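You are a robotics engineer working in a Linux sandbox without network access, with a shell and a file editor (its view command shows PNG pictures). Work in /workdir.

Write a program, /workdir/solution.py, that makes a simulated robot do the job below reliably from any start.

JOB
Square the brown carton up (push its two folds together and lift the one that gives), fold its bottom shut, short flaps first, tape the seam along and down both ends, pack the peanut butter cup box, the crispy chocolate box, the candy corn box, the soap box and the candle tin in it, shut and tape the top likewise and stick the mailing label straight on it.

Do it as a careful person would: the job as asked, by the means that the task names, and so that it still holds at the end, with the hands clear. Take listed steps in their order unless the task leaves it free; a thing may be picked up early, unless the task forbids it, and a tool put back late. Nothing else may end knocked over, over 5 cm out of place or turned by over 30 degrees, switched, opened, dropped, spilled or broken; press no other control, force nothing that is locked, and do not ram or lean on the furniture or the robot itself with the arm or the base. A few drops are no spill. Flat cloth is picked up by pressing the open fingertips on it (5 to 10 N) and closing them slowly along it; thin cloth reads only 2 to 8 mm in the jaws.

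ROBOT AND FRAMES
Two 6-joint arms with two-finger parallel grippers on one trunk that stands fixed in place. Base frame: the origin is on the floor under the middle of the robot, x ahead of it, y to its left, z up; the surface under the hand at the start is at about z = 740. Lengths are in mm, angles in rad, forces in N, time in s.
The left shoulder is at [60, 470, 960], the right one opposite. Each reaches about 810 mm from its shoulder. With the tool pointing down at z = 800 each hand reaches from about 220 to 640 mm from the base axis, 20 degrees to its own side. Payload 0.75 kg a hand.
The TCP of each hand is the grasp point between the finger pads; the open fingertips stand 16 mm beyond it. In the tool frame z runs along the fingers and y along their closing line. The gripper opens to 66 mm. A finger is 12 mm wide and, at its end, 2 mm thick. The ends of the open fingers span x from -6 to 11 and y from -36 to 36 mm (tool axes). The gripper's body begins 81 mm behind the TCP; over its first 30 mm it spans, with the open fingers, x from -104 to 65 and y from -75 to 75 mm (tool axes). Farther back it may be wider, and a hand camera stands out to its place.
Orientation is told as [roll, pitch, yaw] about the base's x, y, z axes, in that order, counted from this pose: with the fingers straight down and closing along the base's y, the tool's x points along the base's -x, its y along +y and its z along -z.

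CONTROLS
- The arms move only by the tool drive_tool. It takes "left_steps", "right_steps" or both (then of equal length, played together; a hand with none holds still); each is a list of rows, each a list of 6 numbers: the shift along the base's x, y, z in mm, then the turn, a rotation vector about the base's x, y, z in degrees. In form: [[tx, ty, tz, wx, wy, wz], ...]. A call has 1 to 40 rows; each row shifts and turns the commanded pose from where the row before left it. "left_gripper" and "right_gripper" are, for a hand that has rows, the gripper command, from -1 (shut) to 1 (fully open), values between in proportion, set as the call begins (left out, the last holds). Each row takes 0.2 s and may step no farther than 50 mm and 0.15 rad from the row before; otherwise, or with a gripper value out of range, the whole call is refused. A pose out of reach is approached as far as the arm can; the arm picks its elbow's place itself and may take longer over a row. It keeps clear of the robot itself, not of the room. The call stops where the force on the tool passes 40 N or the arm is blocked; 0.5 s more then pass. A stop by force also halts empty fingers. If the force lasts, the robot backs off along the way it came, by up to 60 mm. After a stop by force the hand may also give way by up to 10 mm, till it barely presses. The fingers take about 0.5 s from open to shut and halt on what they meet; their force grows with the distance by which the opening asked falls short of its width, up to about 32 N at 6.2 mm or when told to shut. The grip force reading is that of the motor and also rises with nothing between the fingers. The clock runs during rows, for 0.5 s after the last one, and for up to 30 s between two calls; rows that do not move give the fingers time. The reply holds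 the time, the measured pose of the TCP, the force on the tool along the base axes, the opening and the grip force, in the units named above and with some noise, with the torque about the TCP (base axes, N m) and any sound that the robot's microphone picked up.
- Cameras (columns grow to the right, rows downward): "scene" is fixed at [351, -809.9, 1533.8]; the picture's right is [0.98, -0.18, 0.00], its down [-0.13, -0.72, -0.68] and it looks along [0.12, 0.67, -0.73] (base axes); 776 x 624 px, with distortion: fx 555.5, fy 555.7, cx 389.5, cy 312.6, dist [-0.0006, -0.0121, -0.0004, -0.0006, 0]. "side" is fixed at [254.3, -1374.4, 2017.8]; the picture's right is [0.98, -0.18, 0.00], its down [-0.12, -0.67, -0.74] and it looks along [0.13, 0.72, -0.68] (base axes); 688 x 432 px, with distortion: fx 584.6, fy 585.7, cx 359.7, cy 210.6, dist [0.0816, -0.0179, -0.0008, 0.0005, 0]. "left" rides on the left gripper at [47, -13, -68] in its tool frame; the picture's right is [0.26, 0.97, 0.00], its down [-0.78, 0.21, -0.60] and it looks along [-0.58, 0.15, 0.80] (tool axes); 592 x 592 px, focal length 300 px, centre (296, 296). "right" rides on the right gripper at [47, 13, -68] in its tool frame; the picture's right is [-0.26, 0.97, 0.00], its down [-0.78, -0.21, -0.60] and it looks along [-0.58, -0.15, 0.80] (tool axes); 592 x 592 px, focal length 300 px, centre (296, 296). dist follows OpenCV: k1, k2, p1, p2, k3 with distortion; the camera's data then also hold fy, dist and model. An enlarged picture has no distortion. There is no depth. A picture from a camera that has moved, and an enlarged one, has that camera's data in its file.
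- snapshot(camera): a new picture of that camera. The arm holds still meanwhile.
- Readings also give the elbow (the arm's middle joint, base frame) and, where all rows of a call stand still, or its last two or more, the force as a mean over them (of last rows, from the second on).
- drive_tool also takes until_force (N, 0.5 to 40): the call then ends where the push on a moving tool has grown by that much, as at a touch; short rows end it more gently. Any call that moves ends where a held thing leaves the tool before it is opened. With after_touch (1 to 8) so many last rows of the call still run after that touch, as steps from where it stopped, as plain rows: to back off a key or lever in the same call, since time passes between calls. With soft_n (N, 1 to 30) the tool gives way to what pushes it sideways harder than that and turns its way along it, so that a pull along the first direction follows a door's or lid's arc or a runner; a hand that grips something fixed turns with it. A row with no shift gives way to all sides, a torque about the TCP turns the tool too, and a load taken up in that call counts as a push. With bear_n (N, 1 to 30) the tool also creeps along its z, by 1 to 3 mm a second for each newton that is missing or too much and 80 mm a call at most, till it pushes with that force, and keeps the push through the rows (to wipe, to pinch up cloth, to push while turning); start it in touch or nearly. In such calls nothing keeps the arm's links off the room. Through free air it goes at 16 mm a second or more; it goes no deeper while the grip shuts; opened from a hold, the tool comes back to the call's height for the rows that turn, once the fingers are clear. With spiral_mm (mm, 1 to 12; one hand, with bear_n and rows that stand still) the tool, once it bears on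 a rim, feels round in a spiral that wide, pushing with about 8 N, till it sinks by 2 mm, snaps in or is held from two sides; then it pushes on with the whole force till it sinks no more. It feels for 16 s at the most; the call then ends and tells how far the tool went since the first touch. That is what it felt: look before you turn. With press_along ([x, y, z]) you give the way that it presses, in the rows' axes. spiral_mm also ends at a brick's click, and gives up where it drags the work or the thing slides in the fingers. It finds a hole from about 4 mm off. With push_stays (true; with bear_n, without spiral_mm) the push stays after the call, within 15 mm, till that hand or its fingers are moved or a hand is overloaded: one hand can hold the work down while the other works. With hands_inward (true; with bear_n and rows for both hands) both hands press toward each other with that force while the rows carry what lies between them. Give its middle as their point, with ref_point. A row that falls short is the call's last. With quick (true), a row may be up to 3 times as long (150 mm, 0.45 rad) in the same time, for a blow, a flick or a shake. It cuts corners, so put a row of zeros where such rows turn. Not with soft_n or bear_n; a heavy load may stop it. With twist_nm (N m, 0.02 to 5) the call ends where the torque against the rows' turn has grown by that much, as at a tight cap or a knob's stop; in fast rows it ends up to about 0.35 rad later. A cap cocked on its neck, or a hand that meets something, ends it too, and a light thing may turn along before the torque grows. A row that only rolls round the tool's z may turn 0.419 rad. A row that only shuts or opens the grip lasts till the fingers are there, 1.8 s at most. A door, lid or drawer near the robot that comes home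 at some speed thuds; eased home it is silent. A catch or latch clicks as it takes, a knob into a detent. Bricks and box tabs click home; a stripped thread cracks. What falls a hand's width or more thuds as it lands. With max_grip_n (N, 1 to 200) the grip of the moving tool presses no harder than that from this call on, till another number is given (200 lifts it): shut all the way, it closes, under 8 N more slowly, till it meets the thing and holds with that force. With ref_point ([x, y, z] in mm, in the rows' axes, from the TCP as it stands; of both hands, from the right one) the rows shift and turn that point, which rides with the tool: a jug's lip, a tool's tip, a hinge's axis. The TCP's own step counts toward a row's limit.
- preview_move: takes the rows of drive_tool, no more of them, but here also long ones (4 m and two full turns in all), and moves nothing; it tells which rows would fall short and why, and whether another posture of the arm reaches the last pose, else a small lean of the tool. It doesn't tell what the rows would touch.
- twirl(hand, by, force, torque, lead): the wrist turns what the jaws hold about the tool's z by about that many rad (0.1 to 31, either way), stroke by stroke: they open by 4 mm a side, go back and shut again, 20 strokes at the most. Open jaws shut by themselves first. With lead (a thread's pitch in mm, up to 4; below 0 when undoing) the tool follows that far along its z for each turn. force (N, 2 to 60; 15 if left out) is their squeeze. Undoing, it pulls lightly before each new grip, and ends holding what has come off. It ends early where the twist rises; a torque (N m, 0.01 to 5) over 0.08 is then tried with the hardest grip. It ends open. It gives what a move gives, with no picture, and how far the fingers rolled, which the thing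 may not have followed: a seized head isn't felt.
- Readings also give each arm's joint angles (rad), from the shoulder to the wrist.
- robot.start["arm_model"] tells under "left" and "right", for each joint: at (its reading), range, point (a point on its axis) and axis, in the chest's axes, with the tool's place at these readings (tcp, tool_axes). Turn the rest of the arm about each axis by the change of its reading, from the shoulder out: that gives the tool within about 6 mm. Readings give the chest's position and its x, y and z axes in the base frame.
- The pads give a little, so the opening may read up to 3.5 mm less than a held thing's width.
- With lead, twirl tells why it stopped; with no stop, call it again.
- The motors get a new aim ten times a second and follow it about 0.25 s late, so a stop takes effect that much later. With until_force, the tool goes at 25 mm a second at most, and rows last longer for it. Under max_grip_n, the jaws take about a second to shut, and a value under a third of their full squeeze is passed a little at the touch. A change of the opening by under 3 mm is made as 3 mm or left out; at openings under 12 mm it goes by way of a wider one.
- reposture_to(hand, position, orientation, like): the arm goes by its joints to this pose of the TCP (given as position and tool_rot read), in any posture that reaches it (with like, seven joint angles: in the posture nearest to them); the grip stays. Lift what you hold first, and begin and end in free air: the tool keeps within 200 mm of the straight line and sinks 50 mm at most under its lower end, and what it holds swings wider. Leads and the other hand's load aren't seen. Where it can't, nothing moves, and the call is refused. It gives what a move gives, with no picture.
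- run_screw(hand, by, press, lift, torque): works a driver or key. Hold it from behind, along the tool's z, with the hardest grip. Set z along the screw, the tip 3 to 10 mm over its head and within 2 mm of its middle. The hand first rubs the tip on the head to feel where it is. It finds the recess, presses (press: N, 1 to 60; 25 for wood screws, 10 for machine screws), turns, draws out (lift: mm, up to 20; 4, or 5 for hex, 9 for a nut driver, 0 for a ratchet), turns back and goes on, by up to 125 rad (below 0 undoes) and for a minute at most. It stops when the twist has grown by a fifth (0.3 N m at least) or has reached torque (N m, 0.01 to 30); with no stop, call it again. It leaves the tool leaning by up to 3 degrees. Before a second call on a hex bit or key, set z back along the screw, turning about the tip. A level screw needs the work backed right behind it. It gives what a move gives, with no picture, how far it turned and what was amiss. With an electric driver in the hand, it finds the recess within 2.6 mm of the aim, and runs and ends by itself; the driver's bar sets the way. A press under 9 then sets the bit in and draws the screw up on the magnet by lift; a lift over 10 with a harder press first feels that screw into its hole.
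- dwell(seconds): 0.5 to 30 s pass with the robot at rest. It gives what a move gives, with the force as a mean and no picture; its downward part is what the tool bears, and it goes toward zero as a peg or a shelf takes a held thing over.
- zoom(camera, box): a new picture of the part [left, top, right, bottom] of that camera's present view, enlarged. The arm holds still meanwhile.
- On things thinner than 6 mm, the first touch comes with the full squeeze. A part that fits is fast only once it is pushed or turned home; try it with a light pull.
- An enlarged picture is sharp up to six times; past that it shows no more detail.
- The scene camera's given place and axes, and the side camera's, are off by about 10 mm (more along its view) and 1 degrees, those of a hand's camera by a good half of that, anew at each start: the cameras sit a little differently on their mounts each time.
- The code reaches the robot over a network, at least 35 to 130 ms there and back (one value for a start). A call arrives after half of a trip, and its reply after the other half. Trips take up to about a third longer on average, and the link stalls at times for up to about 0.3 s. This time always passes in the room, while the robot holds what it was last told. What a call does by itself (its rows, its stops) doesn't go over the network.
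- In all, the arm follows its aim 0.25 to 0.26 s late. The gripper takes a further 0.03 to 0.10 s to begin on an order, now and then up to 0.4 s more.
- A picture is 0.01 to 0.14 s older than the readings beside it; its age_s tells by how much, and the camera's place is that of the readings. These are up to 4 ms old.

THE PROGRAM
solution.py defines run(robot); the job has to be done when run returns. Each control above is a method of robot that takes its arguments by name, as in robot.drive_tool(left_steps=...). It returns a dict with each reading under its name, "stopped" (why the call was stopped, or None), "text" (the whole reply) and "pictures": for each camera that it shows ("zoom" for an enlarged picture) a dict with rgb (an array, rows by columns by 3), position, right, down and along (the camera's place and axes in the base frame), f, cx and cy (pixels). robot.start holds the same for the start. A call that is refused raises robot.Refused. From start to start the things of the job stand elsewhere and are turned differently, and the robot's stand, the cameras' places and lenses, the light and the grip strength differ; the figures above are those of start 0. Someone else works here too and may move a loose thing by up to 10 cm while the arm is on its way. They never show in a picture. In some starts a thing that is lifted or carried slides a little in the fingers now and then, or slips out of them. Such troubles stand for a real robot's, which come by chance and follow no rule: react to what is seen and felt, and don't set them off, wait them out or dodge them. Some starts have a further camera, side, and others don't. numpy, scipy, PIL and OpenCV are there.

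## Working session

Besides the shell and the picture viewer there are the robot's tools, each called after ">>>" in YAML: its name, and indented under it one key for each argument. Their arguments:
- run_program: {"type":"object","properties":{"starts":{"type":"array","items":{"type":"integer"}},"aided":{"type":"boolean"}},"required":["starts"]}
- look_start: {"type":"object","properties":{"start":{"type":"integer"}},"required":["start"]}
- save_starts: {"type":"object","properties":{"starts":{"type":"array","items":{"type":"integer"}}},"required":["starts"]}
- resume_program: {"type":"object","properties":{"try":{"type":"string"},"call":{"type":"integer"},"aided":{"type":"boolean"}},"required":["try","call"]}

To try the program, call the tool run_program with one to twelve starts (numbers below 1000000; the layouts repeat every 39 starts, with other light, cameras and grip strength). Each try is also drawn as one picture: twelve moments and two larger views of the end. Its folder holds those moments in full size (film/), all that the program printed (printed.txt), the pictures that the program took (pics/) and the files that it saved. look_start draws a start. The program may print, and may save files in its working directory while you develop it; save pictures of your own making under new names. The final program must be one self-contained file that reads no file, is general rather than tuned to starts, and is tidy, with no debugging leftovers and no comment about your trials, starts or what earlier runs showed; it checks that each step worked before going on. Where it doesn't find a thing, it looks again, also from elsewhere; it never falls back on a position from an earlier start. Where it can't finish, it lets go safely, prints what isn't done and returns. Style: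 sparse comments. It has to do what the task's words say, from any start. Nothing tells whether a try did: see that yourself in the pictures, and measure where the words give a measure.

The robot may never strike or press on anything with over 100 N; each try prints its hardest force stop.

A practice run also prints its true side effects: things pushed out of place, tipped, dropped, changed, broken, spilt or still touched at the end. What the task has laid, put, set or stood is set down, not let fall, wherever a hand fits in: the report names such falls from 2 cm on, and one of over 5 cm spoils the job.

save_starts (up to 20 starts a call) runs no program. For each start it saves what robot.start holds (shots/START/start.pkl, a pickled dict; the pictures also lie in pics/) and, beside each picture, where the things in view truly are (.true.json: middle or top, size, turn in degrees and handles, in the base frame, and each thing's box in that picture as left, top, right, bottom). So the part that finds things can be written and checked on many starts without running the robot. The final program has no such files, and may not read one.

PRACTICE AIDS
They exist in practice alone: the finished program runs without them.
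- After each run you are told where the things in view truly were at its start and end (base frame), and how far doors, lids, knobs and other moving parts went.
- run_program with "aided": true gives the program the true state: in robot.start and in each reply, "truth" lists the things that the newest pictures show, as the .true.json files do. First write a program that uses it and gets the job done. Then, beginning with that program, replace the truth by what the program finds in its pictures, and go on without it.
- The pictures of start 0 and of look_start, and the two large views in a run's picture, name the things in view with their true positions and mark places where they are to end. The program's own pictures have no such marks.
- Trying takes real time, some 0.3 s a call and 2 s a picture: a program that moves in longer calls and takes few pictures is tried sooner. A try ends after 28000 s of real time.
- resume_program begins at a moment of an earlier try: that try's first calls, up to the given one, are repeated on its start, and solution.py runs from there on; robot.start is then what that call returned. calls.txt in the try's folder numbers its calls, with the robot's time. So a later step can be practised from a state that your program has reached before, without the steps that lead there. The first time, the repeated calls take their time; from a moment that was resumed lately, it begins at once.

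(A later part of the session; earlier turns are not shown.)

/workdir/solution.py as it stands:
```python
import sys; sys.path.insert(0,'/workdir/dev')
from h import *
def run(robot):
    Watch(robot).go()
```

```bash
cd /workdir && ls && wc -l src/* && cat build.py && cat exp/full.py && cat dev/h.py
```

```text
build.py
dev
exp
last.sh
mont.py
pics
py
runs
sh.sh
shots
solution.py
src
src_aided_bak
start0
v
  201 src/a_geometry.py
  163 src/b_rig.py
   72 src/c1_things.py
  172 src/c2_vision.py
  198 src/c3_models.py
  234 src/d_paths.py
   96 src/e2_finding.py
  133 src/e_plan.py
  576 src/f_job.py
 1845 total
"""build.py final | build.py <experiment file>"""
import sys,glob,shutil
src=''.join(open(f).read() for f in sorted(glob.glob('/workdir/src/*.py')))
open('/workdir/dev/sol.py','w').write(src)
if len(sys.argv)>1:
    if sys.argv[1]=='final': open('/workdir/solution.py','w').write(src)
    else: open('/workdir/solution.py','w').write("import sys; sys.path.insert(0,'/workdir/dev')\nfrom h import *\n"+open(sys.argv[1]).read())
def run(robot):
    Watch(robot).go()
"""harness: the real Job with logs; with aided runs also errors against the truth"""
import re,sys,os,pickle,time,traceback
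from sol import *
import sol
from truth import *
np.set_printoptions(precision=1, suppress=True, linewidth=220)
LOG=open('log.txt','a')
def log(*a): print(*a,file=LOG,flush=True)
sol.print=lambda *a: (log('  PRINT',*a),print(*a))
NOW=[None]
def rigid(A,B):
    a,b=A@(1,1j),B@(1,1j); r=((b-b.mean())*(a-a.mean()).conj()).sum(); r/=abs(r); t=b.mean()-r*a.mean()
    return Place(t.real,t.imag,np.degrees(np.angle(r)))
def carry(F,p): return Place(*F.world(p.c)[:2],p.yaw+F.yaw)
def wrapped(name,after):
    f=getattr(sol,name)
    def g(*a,**k):
        r=f(*a,**k); after(r,*a); return r
    setattr(sol,name,g)
def _found(p,views,model,guess,reach,turn,name,*a):
    s=NOW[0]
    if not s.bench: return
    T=s.seen; t=next((t for t in TREATS if t.name==name),None)
    q=true_treat(T,t) if t else true_gun(T) if name=='tape gun' else true_label(T)
    e=''
    if q and s.F: q=carry(s.F,q); d=q.local(p.c)[:2]; y=wrap(p.yaw-q.yaw,180)*(name!='candle tin'); e=f'err{d} {y:.1f}' if norm(d)>3.5 or abs(y)>2 or 'label' in name else ''
    sup=support(views,model,p); mv=norm(p.c-guess.c)
    if e or mv>6 or sup<0.55 or s.verbose: log(f'  [{s.count}] {name[:9]} moved{guess.local(p.c)[:2]} {wrap(p.yaw-guess.yaw,180):.0f} s{sup:.2f}',e)
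wrapped('found',_found)
wrapped('grasp_in',lambda g,*a: log(f'  grasp {g.pivot:.1f} {g.slide}'))
wrapped('hold_in',lambda h,*a: log('  hold',h.p-ON_LABEL.p,f'{np.degrees(to_rotvec(h.R@ON_LABEL.R.T))}'))
wrapped('bare_spots',lambda n,*a: log('  bare',n))
wrapped('fitted_carton',lambda r,*a: setattr(NOW[0],'share',max(r[1],NOW[0].share)))
class Stop(Exception): pass
class Watch(Job):
    verbose=False; until=None; F=None; share=0; peeks=False
    def __init__(s,robot,run=None,call=0):
        os.makedirs('st',exist_ok=True); os.makedirs('vw',exist_ok=True); s.count=call; s.seen={}; s.all={}; s.time=0; s.sounds=[]; NOW[0]=s
        if run: s.__dict__.update(pickle.load(open(f'/workdir/runs/{run}/st/{call}','rb'))); s.robot=robot
        else:
            Job.__init__(s,robot); s.cams={c:{**{k:v for k,v in p.items() if k!='rgb'},'shape':p['rgb'].shape} for c,p in robot.start['pictures'].items()}
        s.reply=robot.start
    def save(s): pickle.dump({k:v for k,v in s.__dict__.items() if k not in('robot','reply','until','verbose','peeks')},open(f'st/{s.count}','wb'))
    def drive(s,paths,**k):
        try: Job.drive(s,paths,**k)
        finally:
            with open('rec.pkl','ab') as f:
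                fr=[x for x in traceback.extract_stack() if x.filename.endswith('sol.py') and x.name in vars(Job)]
                for h in paths:
                    a=s.arms[h]; g=paths[h][-1]
                    pickle.dump(dict(n=s.count,h=h,q=a.angles,tip=a.tip,goal=g.at(a.point),F=g.F,R=a.pose.R,GR=g.R,force=s.reply.get(h+'_force'),opening=a.opening,trim=a.trim,heard=s.reply.get('heard'),
                        box=s.box and s.box.values,where='/'.join(x.name for x in fr[-2:]),line=fr[-1].lineno if fr else 0,t=s.time),f)
    def call(s,control,**k):
        r=Job.call(s,control,**k); s.count+=1
        if control!='snapshot': s.reply=r; s.time=r['time']; s.seen={}
        s.seen.update(names(r.get('truth'))); s.all.update(s.seen); s.truth=r.get('truth')
        if r.get('stopped'): log('  STOP',s.count,'/'.join(x.name for x in traceback.extract_stack() if x.name in vars(Job) and x.name[:4]!='work'),r['stopped'][:110])
        if control!='snapshot':
            odd=[l for l in r['text'].split('\n') if l.strip() and not re.match(r'(time|left_|right_|(left|right) joints allow|chest|heard|truth|stopped in)',l.strip())]
            if odd and not r.get('stopped'): log('  TEXT',s.count,'/'.join(x.name for x in traceback.extract_stack() if x.name in vars(Job) and x.name[:4]!='work'),' / '.join(odd).replace('out of reach, approached as far as the arm can','OOR')[:170])
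            if s.verbose: open('texts.txt','a').write(f"#{s.count} {[k for k in r]}\n{r['text']}\n")
        if r.get('heard'): s.sounds.append(f"{s.count}:{r['heard'].replace('rip','r').replace(', ','').replace('snap','S')}")
        return r
    def snapshot(s,h):
        v=Job.snapshot(s,h); v.n=s.count
        pickle.dump(({k:x for k,x in v.__dict__.items() if k!='rgb'},s.truth,s.carton,s.expected,s.kinds),open(f'vw/{s.count:03d}','wb')); return v
    def inspect(s):
        s.share=0; e=s.expected; kinds=s.kinds
        try: V=Job.inspect(s)
        except Trouble: log('  unseen',f's{s.share:.2f}'); raise
        c=s.carton; T=s.seen
        if s.F is None and s.all:
            A=s.all; Q=[(true_treat(A,t),p) for t,p in s.bench.treats.items()]+[(true_label(A),s.bench.label),(true_box(A,'flat',None)[0],e.place)]
            Q=[(a.c[:2],b.c[:2]) for a,b in Q if a]; s.F=rigid(*map(np.array,zip(*Q))); log('  frame',s.F,'edge',s.bench.edge)
        o=f'  [{s.count}] {c.shape[:4]} {c.place.values} d{e.place.local(c.place.c)[:2]} {c.place.yaw-e.place.yaw:.0f} sl{c.slant:.0f} '+' '.join(f'{k[0][0]}{k[1][0].upper()}{c.angles[k]:.0f}' for k in FLAPS if k[0] in kinds)+f' s{s.share:.2f}'+'*'*(len(V)//2-1)
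        try: r=s.F and true_box(T,c.shape,c.place)
        except Exception: r=None
        if r:
            q=carry(s.F,r[0]); d=q.local(c.place.c)[:2]; y=wrap(c.place.yaw-q.yaw,180); w=T.get(C+' left wall',{}).get('now',c.slant)
            if norm(d)>3 or abs(y)>1.5 or min(abs(w-c.slant),abs(180-w-c.slant))>4: o+=f' ERR{d} {y:.1f} wall{w:.0f}'
            o+=''.join(f' TRUE {k[0][0]}{k[1][0].upper()}{v:.0f}' for k,v in r[1].items() if k[0] in kinds and abs(v-c.angles[k])>5 and not(k[0]=='long' and v>85))
        if norm(e.place.c-c.place.c)>2 or kinds or 'ERR' in o or s.share<.3 or s.verbose: log(o)
        return V
    def work_on(s,name,action):
        if s.until and s.until in name and not s.attempt: raise Stop
        s.save(); log(f'-- {name}{" #%d"%s.attempt*bool(s.attempt)} @{s.count} t={s.time:.0f}'); s.sounds=[]
        Job.work_on(s,name,action)
        if s.sounds: log('  heard',' '.join(s.sounds)[:500])
        if s.peeks: s.peek(name.replace(' ','_').replace("'",''))
    def let_go(s):
        s.status('let_go'); Job.let_go(s)
    def go(s,until=None):
        s.until=until
        try: r=s.work(); log('END',r or 'DONE',f'@{s.count} t={s.time:.0f}')
        except Stop: s.save(); log('END until',s.count)
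        except Exception: log('END crash',traceback.format_exc()[-900:])
    def status(s,tag='',hands=HANDS):
        t=f'  [{s.count}] {tag}'
        for h in hands:
            a=s.arms[h]; t+=f' | {h[0]} {a.tip} e{-a.error} F{np.array(s.reply.get(h+"_force",0))} o{a.opening}'
        log(t)
    def peek(s,tag='',cam='scene',at=(430,0,830),r=330):
        c=s.cams[cam]; P=(vec(*at)-c['position'])@np.column_stack([c['right'],c['down'],c['along']]); u=P[:2]/P[2]*c['f']+(c['cx'],c['cy']); k=r*c['f']/norm(P); H,W=c['shape'][:2]
        box=[int(max(0,u[0]-k)),int(max(0,u[1]-k*.8)),int(min(W,u[0]+k)),int(min(H,u[1]+k*.8))]
        r=s.robot.zoom(camera=cam,box=box); s.count+=1
        cv2.imwrite(f'p{s.count:03d}_{tag}.png',r['pictures']['zoom']['rgb'][:,:,::-1]); s.seen.update(names(r.get('truth')))
```

```bash
cd /workdir && cat src/a_geometry.py src/b_rig.py
```

```text
"""Squares, tapes, packs and labels the carton with both arms. Lengths in mm, angles in degrees (joints in rad)."""
import collections
import contextlib
import copy
import functools
import itertools

import cv2
import numpy as np
from scipy.optimize import least_squares, minimize
from scipy.spatial.transform import Rotation


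class Trouble(Exception):
    """A step did not work."""


# ---------------------------------------------------------------- geometry

X, Y, Z = np.eye(3)
ZERO = np.zeros(3)
HANDS = ('left', 'right')
SIDE = {'left': 1, 'right': -1}
DOWN, FORWARD = np.diag([-1.0, 1.0, -1.0]), np.diag([1.0, -1.0, -1.0])
norm = np.linalg.norm


def vec(*values):
    return np.array(values, float)


def unit(v):
    return np.asarray(v, float) / norm(v)


def sin(degrees):
    return np.sin(np.radians(degrees))


def cos(degrees):
    return np.cos(np.radians(degrees))


def wrap(degrees, period=360):
    return (degrees + period / 2) % period - period / 2


def cross(a, b):
    return np.array([a[1] * b[2] - a[2] * b[1], a[2] * b[0] - a[0] * b[2], a[0] * b[1] - a[1] * b[0]])


def from_rotvec(w):
    return cv2.Rodrigues(np.asarray(w, float))[0]


def to_rotvec(R):
    return Rotation.from_matrix(R).as_rotvec()


def rot(axis, degrees):
    return from_rotvec(unit(axis) * np.radians(degrees))


def aim(z, x=None, y=None):
    """Tool axes with the fingers along z and the x or y axis as near as can be to the one given."""
    z = unit(z)
    y = unit(cross(z, x) if y is None else y - z * (y @ z))
    return np.column_stack([cross(y, z), y, z])


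def steps(first, last, size):
    return np.linspace(first, last, max(1, int(np.ceil(abs(last - first) / size))) + 1)


class Pose:
    """Place and axes of the TCP, with the force that the hand is to exert."""

    def __init__(self, p, R, F=ZERO):
        self.p, self.R, self.F = np.asarray(p, float), R, np.asarray(F, float)

    def __add__(self, shift):
        return Pose(self.p + shift, self.R, self.F)

    def at(self, point):
        return self.p + self.R @ point

    def __matmul__(self, other):
        return Pose(self.at(other.p), self.R @ other.R)

    @property
    def reverse(self):
        return Pose(-self.p @ self.R, self.R.T)

    def back(self, distance):
        return Pose(self.p - distance * self.R[:, 2], self.R)


TIP = vec(4, 0, 16)


def placed(p, R, F=ZERO, point=TIP):
    """The pose that puts a point of the tool at p."""
    return Pose(p - R @ point, R, F)


# ---------------------------------------------------------------- arm model

SHOULDER = {h: vec(60, 470 * SIDE[h], 960) for h in HANDS}
MIRROR = {'left': vec(-1, 1, 1, -1, 1, -1), 'right': np.ones(6)}
LOWEST = vec(-3.054, -1.815, 0.035, -3.054, -1.833, -3.054)
HIGHEST = vec(3.054, 1.222, 3.107, 3.054, 2.199, 3.054)
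UPPER_ARM, FOREARM, WRIST, REACH = vec(60, 0, 300), 300, 200, 590
STIFFNESS = vec(70, 300, 230, 60, 100, 8) * 1e3
FRICTION = vec(3, 1.5, 5.5, 3.5, 4.3, 3.5) / 1e3
GEAR_LOSS = vec(0.3, 0.6, 0.6, 0.3, 0.3, 0.3)
SAG = vec(0, 39, 19, 86, 20, 0) / 1e6


def chain(hand, q):
    """TCP, tool axes, and a point and the direction of each joint's axis."""
    q = q * MIRROR[hand]
    frames = [np.eye(3)]
    for axis, angle in zip((Z, Y, Y, Z, Y, Z), q):
        frames.append(frames[-1] @ from_rotvec(axis * angle))
    shoulder = SHOULDER[hand]
    elbow = shoulder + frames[2] @ UPPER_ARM
    wrist = elbow + FOREARM * frames[3][:, 2]
    axes = np.array([frame[:, k] for frame, k in zip(frames[1:], (2, 1, 1, 2, 1, 2))]) * MIRROR[hand][:, None]
    return wrist + WRIST * frames[6][:, 2], frames[6], np.array([shoulder, shoulder, elbow, wrist, wrist, wrist]), axes


def forward(hand, q):
    return Pose(*chain(hand, q)[:2])


def stretch(hand, pose):
    return norm(pose.at(-WRIST * Z) - SHOULDER[hand])


def inverse(hand, pose, near=None):
    """Joint angles, in the wrist posture nearest to the given ones; out of reach the arm is straight."""
    w = pose.at(-WRIST * Z) - SHOULDER[hand]
    upper = norm(UPPER_ARM)
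    d = np.clip(norm(w), 60, upper + FOREARM - 0.5)
    slope = np.arctan2(np.hypot(w[0], w[1]), w[2])
    q1 = np.arctan2(w[1], w[0])
    q2 = slope - np.arccos((upper ** 2 + d * d - FOREARM ** 2) / (2 * upper * d)) - np.arctan2(*UPPER_ARM[::2])
    q3 = slope + np.arccos((FOREARM ** 2 + d * d - upper ** 2) / (2 * FOREARM * d)) - q2
    M = (from_rotvec(Z * q1) @ from_rotvec(Y * (q2 + q3))).T @ pose.R
    postures = [MIRROR[hand] * vec(q1, q2, q3, np.arctan2(s * M[1, 2], s * M[0, 2]),
                                   s * np.arccos(np.clip(M[2, 2], -1, 1)), np.arctan2(s * M[2, 1], -s * M[2, 0]))
                for s in (1, -1)]
    if near is None:
        return postures[0]
    for q in postures:
        q[3::2] += 2 * np.pi * np.round((near - q)[3::2] / (2 * np.pi))
    return min(postures, key=lambda q: np.abs(q - near).sum())


def joint_room(q):
    return min((q - LOWEST).min(), (HIGHEST - q).min())


def deflection(hand, q, loads):
    """How far the soft joints give under the arm's own weight and under (force, tool point) loads."""
    p, R, points, axes = chain(hand, q)
    weights = np.array([points[3]] * 3 + [p - 100 * R[:, 2]] * 3)
    total = -SAG * np.cross(axes, weights - points)[:, 2]
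    for force, point in loads:
        total += np.cross(axes, p + R @ point - points) @ force / STIFFNESS
    return total


def shoulder_moment(hand, q, loads=()):
    """The weight that the shoulder has to lift, in kg m."""
    p, R, points, axes = chain(hand, q)
    masses = [(1.16, points[2]), (0.55, points[3]), (1.12, p - 100 * R[:, 2])]
    masses += [(-force[2] / 9.81, p + R @ point) for force, point in loads]
    return sum(mass * cross(point - points[1], -Z) @ axes[1] for mass, point in masses) / 1000


MOUNT_AT = {h: vec(47.55, -12.6 * SIDE[h], -67.77) for h in HANDS}
MOUNT_AXES = {h: Rotation.from_matrix([[0.2561 * s, -0.7757, -0.5768], [0.9666, 0.2055 * s, 0.1528 * s],
                                       [0, -0.5967, 0.8025]]).as_matrix() for h, s in SIDE.items()}


class Calibration:
    """How an arm differs from its readings: in the joints' offsets, the camera's mount and the shoulder's stand."""
    SPREAD = np.r_[np.radians([1.2, 0.3, 0.3, 3, 1.5, 2]), 5, 4, 6, np.radians([0.4] * 3), 4, 4, 3, np.radians([0.4] * 3)]

    def __init__(self, hand, errors=np.zeros(18)):
        self.hand, self.errors = hand, errors
        self.offsets, mount_shift, mount_turn, shift, turn = np.split(errors * self.SPREAD, [6, 9, 12, 15])
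        self.mount = Pose(MOUNT_AT[hand] + mount_shift, from_rotvec(mount_turn) @ MOUNT_AXES[hand])
        self.stand = placed(SHOULDER[hand] + shift, from_rotvec(turn), point=SHOULDER[hand])

    def forward(self, q):
        return self.stand @ forward(self.hand, q)

    def inverse(self, pose, near=None):
        return inverse(self.hand, self.stand.reverse @ pose, near)


# ---------------------------------------------------------------- motion

class Arm:
    """Turns true poses into commands, allowing for the joints' offsets, softness and friction."""

    def __init__(self, hand, reply):
        self.hand = hand
        self.true = Calibration(hand)
        self.point, self.loads = TIP, []
        self.read(reply)
        self.restart()

    def read(self, reply):
        self.angles = np.delete(reply[self.hand + '_joint angles'], 2)
        self.opening = reply[self.hand + '_opening']
        self.reading = Pose(reply[self.hand + '_position'],
                            Rotation.from_euler('xyz', reply[self.hand + '_tool_rot']).as_matrix() @ DOWN)

    def restart(self):
        self.sent, self.goal, self.q = self.reading, self.pose, self.angles + self.true.offsets
        self.lead, self.trim, self.adrift = np.zeros(6), ZERO, True

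    def recalibrate(self, true):
        self.q, self.true = self.q + true.offsets - self.true.offsets, true
        self.goal = true.forward(self.q)

    @property
    def pose(self):
        return self.true.forward(self.angles + self.true.offsets)

    @property
    def tip(self):
        return self.pose.at(self.point)

    @property
    def error(self):
        return self.goal.at(self.point) - self.tip

    def command(self, goal, q):
        """The push is cut down where a joint would give so far that the arm counts as blocked."""
        for share in steps(1, 0.5, 0.04):
            give = deflection(self.hand, q, self.loads + [(-share * goal.F, self.point)])
            ahead = self.lead * (FRICTION + GEAR_LOSS * np.abs(give)) - give
            if np.abs(ahead[:5]).max() < 0.105:
                break
        return forward(self.hand, q + ahead - self.true.offsets)

    def check(self, path):
        q = self.q
        for goal in path:
            q = self.true.inverse(goal, q)
            if joint_room(q) < -0.05 or stretch(self.hand, goal) > REACH + 16:
                raise Trouble(f'the {self.hand} hand cannot reach {goal.p.round()}')

    def row(self, goal):
        q = self.true.inverse(goal + self.trim, self.q)
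        self.lead = np.where(np.abs(q - self.q) > 0.0015, np.sign(q - self.q), self.lead)
        self.goal, self.q = goal, q
        command = self.command(goal, q)
        row = np.r_[command.p - self.sent.p, np.degrees(to_rotvec(command.R @ self.sent.R.T))]
        row /= max(1, norm(row[:3]) / 49.5, norm(row[3:]) / 8.5)
        row = np.r_[row[:3].round(1), row[3:].round(2)]
        self.sent = Pose(self.sent.p + row[:3], from_rotvec(np.radians(row[3:])) @ self.sent.R)
        return row.tolist()

    def between(self, a, b, share):
        R = from_rotvec(to_rotvec(b.R @ a.R.T) * share) @ a.R
        start = a.at(self.point)
        return placed(start + (b.at(self.point) - start) * share, R, a.F + (b.F - a.F) * share, self.point)


def by_hand(make):
    return {h: make(h) for h in HANDS}


class Rig:
    def __init__(self, robot):
        self.robot = robot
        self.arms = by_hand(lambda h: Arm(h, robot.start))
        self.heard = ''

    def call(self, control, **arguments):
        try:
            reply = getattr(self.robot, control)(**arguments)
        except self.robot.Refused as refusal:
            self.halt(refusal)
        if control != 'snapshot':
            for h, arm in self.arms.items():
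                arm.read(reply)
                arm.adrift |= f'{h} hand out of reach' in reply['text']
            self.heard += reply.get('heard') or ''
        return reply

    def halt(self, reason):
        for arm in self.arms.values():
            arm.restart()
        raise Trouble(str(reason))

    def drive(self, paths, **options):
        rows = {h + '_steps': [self.arms[h].row(goal) for goal in path] for h, path in paths.items()}
        if stopped := self.call('drive_tool', **rows, **options)['stopped']:
            self.halt(stopped)

    def move(self, ways, speed=28, turn=6, **options):
        """Straight lines through the poses given for each hand; speed and turn are per row."""
        ways = {h: [self.arms[h].goal] + (way if isinstance(way, list) else [way]) for h, way in ways.items()}
        paths = {h: [] for h in ways}
        for i in range(1, max(map(len, ways.values()))):
            legs = {h: (way[min(i, len(way)) - 1], way[min(i, len(way) - 1)]) for h, way in ways.items()}
            count = int(np.ceil(max(max(norm(b.p - a.p) / speed, norm(b.F - a.F) / 2.5, 0.1,
                                        np.degrees(norm(to_rotvec(b.R @ a.R.T))) / turn) for a, b in legs.values())))
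            for h, leg in legs.items():
                paths[h] += [self.arms[h].between(*leg, (k + 1) / count) for k in range(count)]
        for h, path in paths.items():
            self.arms[h].check(path)
        for i in range(0, max(map(len, paths.values())), 40):
            self.drive({h: path[i:i + 40] for h, path in paths.items()}, **options)

    def swing(self, goals, turn=7.5, arch=0, **options):
        """A move by the joints, into the usual wrist posture."""
        spans = {h: (self.arms[h].q, self.arms[h].true.inverse(goal)) for h, goal in goals.items()}
        shares = steps(0, 1, 0.08 / max(np.abs(b - a).max() + 1e-6 for a, b in spans.values()))[1:]
        for h in goals:
            self.arms[h].trim = ZERO
        self.move({h: [self.arms[h].true.forward(a + (b - a) * s) + arch * sin(180 * s) * Z for s in shares]
                   for h, (a, b) in spans.items()}, 42, turn, **options)

    def reposture(self, hand, goal):
        """A move by the robot's own planner; after it, the commanded pose is known exactly."""
        arm = self.arms[hand]
        q = arm.true.inverse(goal)
        arm.lead, arm.trim = np.zeros(6), ZERO
        command = arm.command(goal, q)
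        position, angles = command.p.round(1), Rotation.from_matrix(command.R @ DOWN).as_euler('xyz').round(4)
        reply = self.call('reposture_to', hand=hand, position=position.tolist(), orientation=angles.tolist(),
                          like=np.insert(q - arm.true.offsets, 2, 0).round(3).tolist())
        if reply['stopped']:
            self.halt(reply['stopped'])
        arm.goal, arm.q, arm.adrift = goal, arm.true.inverse(goal, arm.angles), False
        arm.sent = Pose(position, Rotation.from_euler('xyz', angles).as_matrix() @ DOWN)

    def correct(self, hand, axes=np.eye(3), gain=0.7):
        """Takes a part of the present error along the given axes into the coming rows."""
        arm, axes = self.arms[hand], np.reshape(axes, (-1, 3))
        arm.trim = np.clip(arm.trim + gain * axes.T @ (axes @ arm.error), -20, 20)

    def settle(self, hands, tolerance=2.0, axes=np.eye(3)):
        for _ in range(3):
            off = [h for h in hands if norm(np.reshape(axes, (-1, 3)) @ self.arms[h].error) > tolerance]
            if not off:
                return
            for h in off:
                self.correct(h, axes)
            self.drive({h: [self.arms[h].goal] for h in off})

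    def grip(self, hands, opening, rows=2, **options):
        orders = {h + '_gripper': min(1.0, opening / 33 - 1) for h in hands}
        self.drive({h: [self.arms[h].goal] * rows for h in hands}, **orders, **options)

    def wait(self, seconds):
        self.call('dwell', seconds=seconds)
```

```bash
cd /workdir && cat src/c1_things.py src/d_paths.py src/e2_finding.py
```

```text
# ---------------------------------------------------------------- the things

TABLE, BOARD = 740, 746
PLATFORM_EDGE, PLATFORM_TOP = 182, 833
TOOL_BOARD, TREAT_BOARD = (165, 140), (160, 100)
HALF_N, HALF_T, HALF_DEPTH, SKIN, FLAP = 86.5, 121.5, 50.5, 2, 86
HALF_FLAT, HALF_OPEN = 205, 137
FOOTPRINT = (HALF_N + SKIN, HALF_T + SKIN)
RIM = {'bottom up': 927, 'upright': 843}
HEIGHT = {'flat': 760, 'tube': 917, 'bottom up': 1013, 'on its side': 917, 'upright': 929}
LYING_Z = 828.5
GUN_Z, ROLLER, ROLL, ROLL_AT = 775, 12.5, 54, vec(-105, 59.5, 0)
LABEL, LABEL_Z = (114, 76), 821

Treat = collections.namedtuple('Treat', 'name length width height colour n t base offset lean')
TREATS = [Treat('peanut butter cup box', 110, 52, 28, 'teal', -33, 32, 0, 0, 0),
          Treat('crispy chocolate box', 105, 50, 26, 'green', 33, 42, 0, 0, 0),
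          Treat('candy corn box', 85, 50, 30, 'yellow', 33, 42, 26, 0, 0),
          Treat('soap box', 75, 50, 30, 'purple', -33, 70, 28, 17, 0),
          Treat('candle tin', 54, 54, 36, 'orange', -33, 0, 28, 0, 8)]


class Place:
    """A spot on the table with a heading. The carton's axes are n (across the seam), t (along it) and z."""

    def __init__(self, x, y, yaw):
        self.c, self.yaw, self.R = vec(x, y, 0), yaw, rot(Z, yaw)
        self.n, self.t = self.R[:, 0], self.R[:, 1]

    def __repr__(self):
        return f'({self.c[0]:.1f}, {self.c[1]:.1f}) turned {self.yaw:.1f}'

    @property
    def values(self):
        return vec(*self.c[:2], self.yaw)

    def at(self, n=0, t=0, z=0):
        return self.c + self.R @ vec(n, t, z)

    def world(self, points):
        return self.c + points @ self.R.T

    def local(self, points):
        return (points - self.c) @ self.R

    def moved(self, n=0, t=0, turn=0):
        return Place(*self.at(n, t)[:2], self.yaw + turn)

    def toward(self, other, share):
        return Place(*(self.values + (other.values - self.values) * share))

    def near(self, other, distance, turn):
        return norm(self.c - other.c) <= distance and abs(wrap(self.yaw - other.yaw)) <= turn

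    def tip(self, p, R, F=ZERO, point=TIP):
        return placed(self.at(*p), self.R @ R, self.R @ F, point)

    def corners(self, half):
        return self.world(vec([1, 1, 0], [-1, 1, 0], [-1, -1, 0], [1, -1, 0]) * vec(*half, 0))

    def gap(self, half, points):
        """How far the points lie outside the rectangle that is centred here; below zero inside."""
        d = np.abs(self.local(points)[..., :2]) - half
        return norm(np.maximum(d, 0), axis=-1) + np.minimum(d.max(-1), 0)


def apart(a, half_a, b, half_b):
    """The gap between two rectangles."""
    return max((np.abs(p.local(q.at())[:2]) - half_p - np.abs(p.R.T @ q.R)[:2, :2] @ half_q).max()
               for p, half_p, q, half_q in ((a, half_a, b, half_b), (b, half_b, a, half_a)))


# ---------------------------------------------------------------- poses

GRIPPER_BODY = vec([65, 12, -96], [65, -12, -96], [25, 75, -100], [25, -75, -100], [-113, 0, -140], [35, 0, -200])


def leaning(heading, lean, roll=0):
    """Fingers down, the wrist leaning toward a heading; unrolled, the hand's camera is on the low side."""
    return rot(Z, heading) @ rot(Y, lean) @ FORWARD @ rot(Z, roll)


def bearing(v):
    return np.degrees(np.arctan2(v[1], v[0]))


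def strain(hand, pose, loads=()):
    """Above zero, the pose is near the end of what the arm can do; roughly in mm."""
    q, body = inverse(hand, pose), pose.p + GRIPPER_BODY @ pose.R.T
    return max(stretch(hand, pose) - 575, 200 * (0.15 - joint_room(q)), 100 * (0.3 - q[4]),
               400 * (shoulder_moment(hand, q, loads) - 1.47),
               PLATFORM_EDGE + 6 - body[body[:, 2] < PLATFORM_TOP + 6, 0].min(initial=1000))


def easiest(cost, choices):
    """The first choice that costs nothing, else the cheapest."""
    costs = []
    for choice in choices:
        costs.append(cost(choice))
        if costs[-1] <= 0:
            return choice
    return choices[int(np.argmin(costs))]


def reachable(hand, make, choices):
    return make(easiest(lambda choice: strain(hand, make(choice)), choices))


def both(make, values):
    return by_hand(lambda h: [make(h, value) for value in values])


def raised(hand, pose, z):
    """The pose lifted till the fingertips are at z, and drawn toward the shoulder where that is out of reach."""
    pose = Pose(pose.p + max(0, z - pose.at(TIP)[2]) * Z, pose.R)
    inward = (SHOULDER[hand] - pose.at(-WRIST * Z)) * (1, 1, 0)
    return pose + 1.15 * max(0, stretch(hand, pose) - 580) * unit(inward)


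def watching(hand, target, heading, distance, height):
    """The pose that shows a target in the part of the picture that the fingers leave free."""
    R = leaning(heading + 5 * SIDE[hand], np.degrees(np.arctan2(distance, height - target[2])) - 13)
    return placed(vec(*target[:2], height) + distance * rot(Z, heading) @ X, R, point=MOUNT_AT[hand])


def lookout(hand, place, top, turn=0):
    heading = bearing(SHOULDER[hand] - place.at()) + (turn - 12) * SIDE[hand]
    target, height = place.at(z=(TABLE + top) / 2), max(1060, top + 165)
    return reachable(hand, lambda distance: watching(hand, target, heading, distance, height), (250, 275, 300, 325))


def facing_end(hand, box, top):
    """The pose that shows the end wall on this hand's side."""
    target = box.at(0, HALF_T * SIDE[hand], top - 15)
    return watching(hand, target, box.yaw + (70 if hand == 'left' else -140), 190, top + 135)


STATIONS = [(400, 330, 1010, 0, 0, 0), (380, 510, 1020, 5, -5, 12), (420, 400, 960, -28, 12, -35),
            (430, 190, 970, -25, -18, -10), (350, 260, 1050, 18, -10, -55), (470, 250, 950, 10, 15, 25),
            (400, 150, 1030, -35, -5, -60)]


def station(hand, index, round=0):
    """Poses that show the whole table from differing postures; they are others in each round."""
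    x, y, z, about_x, about_y, about_z = STATIONS[index] + round * vec(0, 15, 12, 3, -4, 0) * (-1) ** (index + round)
    s = SIDE[hand]
    return Pose(vec(x, s * y, z), rot(Z, s * about_z) @ from_rotvec(np.radians([s * about_x, about_y, 0])) @ DOWN)


SQUEEZE = [10, 20, 40, 60, 90, 115], [16, 11, 8, 7, 4.5, 1]


def on_flat(hand, flat, above=0, force=0):
    return flat.tip((0, 110 * SIDE[hand], 752 + above), leaning(90 * SIDE[hand], 33), -force * Z)


def backing(flat, angle, gap=0, above=0, force=1):
    """The shut left fingers at the fold that stays on the table, while the walls stand at that angle."""
    push = -np.interp(angle, *SQUEEZE) * Y + np.interp(angle, [14, 28], [1, 0]) * vec(0, 2.5, -4)
    return flat.tip((0, HALF_FLAT + 3 * sin(angle) + gap, np.interp(angle, [20, 32, 90], [742, 744, 749]) + above),
                    rot(X, -np.interp(angle, [40, 85], [30, 46])) @ DOWN, force * push, vec(4, -2, 16))


def raising(flat, angle, gap=0, above=0, force=1):
    """One right fingertip in the hinge of the fold that gives, the other one over the upper wall."""
    def make(angle, roll):
        p = -4, -36 - 170 * cos(angle) - gap, 741.5 + 170 * sin(angle) + above
        down = np.interp(angle, [10, 26, 45, 80, 90, 135], [0, 1.5, 3.5, 5, 10, 9])
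        R = rot(X, np.interp(angle, [80, 137], [9, roll])) @ rot(Y, -np.interp(angle, [25, 70], [0, 28])) @ DOWN
        return flat.tip(p, R, force * (np.interp(angle, *SQUEEZE) * Y - down * Z), vec(8, -33, 16))
    return make(angle, easiest(lambda roll: strain('right', make(137, roll)), range(9, 34, 4)) if angle > 80 else 9)


PINCHES = [(26, 25, 0), (21, 25, 0), (16, 25, 0), (11, 25, 0), (7, 25, 0), (7, 12, 4), (7, 0, 8)]


def pinching(hand, box, depth, style, angle=0, lift=0, out=0):
    """On the near short flaps of the lying carton, tipped up by that angle; it reaches depth beyond its middle."""
    tilt, height, splay = style
    tilt = 25 if out and not angle else tilt
    R, bend = box.R @ rot(Y, angle), rot(Z, -splay * SIDE[hand] * angle / 90)
    centre = box.at(z=TABLE + depth * sin(angle) + (HALF_N + SKIN) * cos(angle) + lift)
    axes = R @ bend @ leaning(180, 90 - tilt)
    return placed(centre + R @ (vec(-47, HALF_T * SIDE[hand], height) - 36 * bend @ X) - out * axes[:, 2], axes)


def clamping(hand, box, angle=0, lift=0, out=0, force=0):
    """On the end walls of the carton that stands bottom up, tipped away from the robot by that angle."""
    s, R = SIDE[hand], box.R @ rot(Y, angle)
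    centre = box.at(z=TABLE + (HALF_DEPTH + FLAP) * cos(angle) + (HALF_N + SKIN) * sin(angle) + lift)
    return placed(centre + R @ vec(-55, s * (HALF_T + SKIN + out), 9), R @ leaning(90 * s, 90), R @ (-s * force * Y))


def on_short_flap(hand, box, rim, angle, out=0):
    s, radius = SIDE[hand], 52
    normal = vec(0, s * cos(angle), sin(angle))
    p = vec(0, s * (HALF_T - radius * sin(angle)), rim - 4 + radius * cos(angle)) + (4 + out) * normal
    force = 0 if out else np.interp(angle, [0, 15, 90, 150], [0, 1.5, 3, 3.5])
    return box.tip(p, leaning(90 * s, min(45, 154 - angle), 180), -force * normal)


def bracing(box, rim, angle, out=0, gap=8, side=0):
    """One left finger on the short flap, the other one outside the far long wall."""
    pose = on_short_flap('left', box, rim, angle, out)
    return placed(pose.at(TIP) + (HALF_N + SKIN - 33 + gap) * box.n, box.R @ leaning(90, 62), pose.F - side * box.n)


def flap_force(angle):
    return np.interp(angle, [0, 8, 90], [0, 3.5, 4])


def on_long_flap(hand, box, rim, angle, out=0, press=0, t=0, side=0):
    s = SIDE[hand]

    def make(heading, angle):
        normal, radius = vec(s * cos(angle), 0, sin(angle)), 68 - angle / 12
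        p = vec(s * (HALF_N - radius * sin(angle)), t, rim + radius * cos(angle)) + (3 + out) * normal
        force = 0 if out else press + flap_force(angle)
        return box.tip(p, leaning(heading, 47), -force * normal - s * side * X)
    headings = range(70, 125, 5) if hand == 'left' else range(-150, -180, -5)
    return make(easiest(lambda heading: max(strain(hand, make(heading, a)) for a in (0, 90)), headings), angle)


def caging(hand, box, rim, out=0, above=0):
    """The open fingers on either side of the corner that is nearest to the hand's shoulder."""
    s = SIDE[hand]

    def make(choice):
        angle, lean = choice
        middle = vec(HALF_N + SKIN - 33 * sin(angle), HALF_T + SKIN - 33 * cos(angle))
        p = s * (middle + (out + 6) * vec(cos(angle), sin(angle)))
        return box.tip((*p, rim - 20 + above), leaning(angle + 90 - 90 * s, lean))
    return reachable(hand, make, [(45, 15), (50, 22), (55, 29), (60, 36), (65, 43), (68, 50)])


def straddling(box, rim, above=0, force=0):
    return box.tip((0, 70, rim + SKIN + above), leaning(90, 30), -force * Z)


def steadying(box, rim, above=0, force=0):
    def make(choice):
        return box.tip((60, choice[0], rim + SKIN + above), leaning(choice[1], 40), -force * Z)
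    return reachable('left', make, [(0, 15), (0, 30), (10, 40), (20, 45)])


class Grasp:
    """Where the tape gun is in the right hand: its roller and its axes, in tool axes."""
    ON_HANDLE = Pose(vec(-184, 33, -9), rot(Y, -38) @ DOWN @ rot(Z, 180))

    def __init__(self, pivot=0, slide=ZERO, twist=0):
        self.pivot, self.slide = pivot, slide
        self.R = rot(Y, -pivot) @ self.ON_HANDLE.R.T @ rot(Z, twist)
        self.roller = slide - self.R @ self.ON_HANDLE.p
        self.loads = [(-4.5 * Z, self.roller + self.R @ vec(-112, 45, 0))]

    def gun(self, tool):
        return tool @ Pose(self.roller, self.R)

    def rolling(self, box, t, z, lean, force=ZERO):
        """The roller in the seam's plane, the handle leaning ahead."""
        gun = rot(X, -lean) @ np.column_stack([-Z, -Y, -X])
        return box.tip((0, t, z), gun @ self.R.T, force, self.roller)

    def lying(self, gun, above=0):
        """The gun on its side; the hand is canted round the handle, which keeps the wrist from straightening."""
        def make(cant):
            handle = self.ON_HANDLE.p
            return gun.tip(handle + (GUN_Z + above) * Z, rot(X, -cant) @ self.R.T, point=self.roller + self.R @ handle)

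        def wrist_turn(cant):
            return 3.65 - inverse('right', make(cant) + -above * Z)[3] % (2 * np.pi)
        return make(easiest(wrist_turn, range(0, 18, 2)) + 0.15 * above)


def grasp_heading(treat, place):
    """The direction along the treat that points to the left shoulder."""
    inward = bearing(SHOULDER['left'] - place.at())
    return inward + wrap(place.yaw - inward, 180) * (treat.length > treat.width)


def holding(treat, base, R, lean):
    """On a treat whose underside has its middle at base."""
    return placed(base + R @ vec(-treat.offset, 0, treat.height - 16), R @ leaning(0, lean))


def stowing(treat, box, t, z):
    """The treat is rolled, so that the gripper's body stays in the middle of the opening."""
    s, roll = np.sign(treat.n), 18
    base = box.at(treat.n + 2 * s, t, z + treat.width / 2 * sin(roll))
    return holding(treat, base, box.R @ rot(Y, -roll * s) @ rot(Z, 90), treat.lean)


ON_LABEL = placed(vec(-40, 0, 0), rot(Z, -40) @ aim(X, x=Y))


def holding_label(place, z, back=0, rise=0, hold=ON_LABEL):
    """The label's near third between the fingertips, bent up by 30 degrees; place and z are those of the flat label."""
    return place.tip((-40 - back, 0, z + 12 + rise), rot(Y, 30), point=-40 * X) @ hold


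def patting(place, z, along, above=0, force=0):
    def make(lean, above=20, force=0):
        return place.tip((along, 0, z + above), leaning(0, lean), -force * Z)
    return make(easiest(lambda lean: strain('left', make(lean)), range(30, 51, 4)), above, force)


# ---------------------------------------------------------------- finding things

Carton = collections.namedtuple('Carton', 'place shape slant angles')
SHAPES = ['flat', 'tube', 'bottom up', 'on its side', 'upright']


def flap_angles(short, long):
    return {flap: short if flap[0] == 'short' else long for flap in FLAPS}


def found(views, model, guess, reach, turn, name, least=0.36):
    place = search(views, model, guess, reach, turn)
    if support(views, model, place) < least:
        raise Trouble(f'the {name} is not to be seen')
    return place


def things_in(views):
    """The model and the place of each thing on the table."""
    things = {}

    def find(name, hands, model, guess, reach, turn, least=0.36):
        shown = [view for view in views if view.hand in hands]
        things[name] = model, found(shown, model, guess, reach, turn, name, least)
        return things[name][1]
    find('carton', HANDS, carton_model('flat', 2, flap_angles(0, 0)), Place(480, 0, 0), 220, 42, 0.26)
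    treats = [find(treat.name, ['left'], treat_model(treat, BOARD), Place(520, 400, 0), 330, treat_turn(treat))
              for treat in TREATS]
    find('treat board', ['left'], board_model(TREAT_BOARD), Place(*np.mean([p.c[:2] for p in treats], 0), 0), 100, 90, 0.3)
    gun = find('tape gun', ['right'], gun_model(), Place(620, -380, 0), 260, 50)
    find('label', ['right'], label_model(), Place(500, -450, 0), 260, 50)
    find('tool board', ['right'], board_model(TOOL_BOARD), gun.moved(-140), 100, 20, 0.3)
    return things


def fitted_carton(views, guess, reach, turn, kinds):
    """The carton near the guess that fits best, and the share of it that the pictures bear out."""
    place, shape, slant, angles = guess.place, guess.shape, guess.slant, dict(guess.angles)
    place = search(views, carton_model(shape, slant, angles), place, reach, turn)
    slants = {'flat': [2, 4, 6], 'tube': slant + np.arange(-10, 11, 2.5)}.get(shape, [88, 90, 92])
    for blur, step in ((2.5, 3), (1, 1.5)):
        for flap in [flap for flap in FLAPS if flap[0] in kinds]:
            angles[flap] = best_value(views, lambda angle: carton_model(shape, slant, {**angles, flap: angle}), place,
                                      steps(-3, 102, step), blur)
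        models = {s: carton_model(shape, s, angles) for s in slants}
        fits = {s: search(views, model, place, 12, 3) for s, model in models.items()}
        slant = max(fits, key=lambda s: merit(views, models[s], fits[s].values, 1)[0])
        place = fits[slant]
    return Carton(place, shape, slant, angles), support(views, models[slant], place)


def carton_in(views, expected, before, kinds):
    """The carton as expected or, failing that, in another shape that it can have come to; kinds are the flaps to measure."""
    carton, share = fitted_carton(views, expected, 50, 16, kinds)
    if share < 0.3:
        others = [expected, before]
        if before.shape in ('flat', 'tube'):
            others += [Carton(expected.place, 'tube' if slant > 8 else 'flat', slant, flap_angles(0, 0))
                       for slant in (4, 18, 36, 54, 72)]
        carton, share = max((fitted_carton(views, other, 150, 45, kinds * (other.shape in RIM)) for other in others),
                            key=lambda fit: fit[1])
    return carton if share > 0.25 else None


def grasp_in(views, tool):
    def grasp(turn, x, z):
        return Grasp(0.6 * turn, vec(x, 0, z))
    values, share = best_pose(views, held_gun_model(), lambda *values: grasp(*values).gun(tool), vec(14, 5, 4))
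    if share < 0.3:
        raise Trouble('the tape gun does not sit in the hand as it should')
    return grasp(*values)


def hold_in(views, tool):
    """The tool's pose in the axes of the label that it holds."""
    def label(x, y, turn, droop=0):
        bent = placed(vec(-30, 0, 0), rot(Y, 0.8 * droop), point=-30 * X)
        return tool @ ON_LABEL.reverse @ Pose(vec(x, y, 0), rot(Z, turn)) @ bent
    values, share = best_pose(views, stuck_label_model(0), label, vec(6, 5, 0, 14))
    if share < 0.35:
        raise Trouble('the label is not in the hand')
    return label(*values[:3]).reverse @ tool


def bare_spots(views, box, top):
    """How many spots along the seam and down its two ends show no tape."""
    spots = [(Z, t, top) for t in range(-110, 111, 20)]
    spots += [(s * Y, s * (HALF_T + SKIN), top - drop) for s in (1, -1) for drop in (12, 30, 48)]

    def redness(view, outward, t, z):
        points = box.world(vec([[-10, t, z], [0, t, z], [10, t, z]]))
        facing = unit(view.eye.p - points[0, 1]) @ box.R @ outward > 0.25
        return facing * np.median(sample(view.tints, view.project(points) / 2)[..., 0])
    return sum(max(redness(view, *spot) for view in views) < 0.24 for spot in spots)
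```

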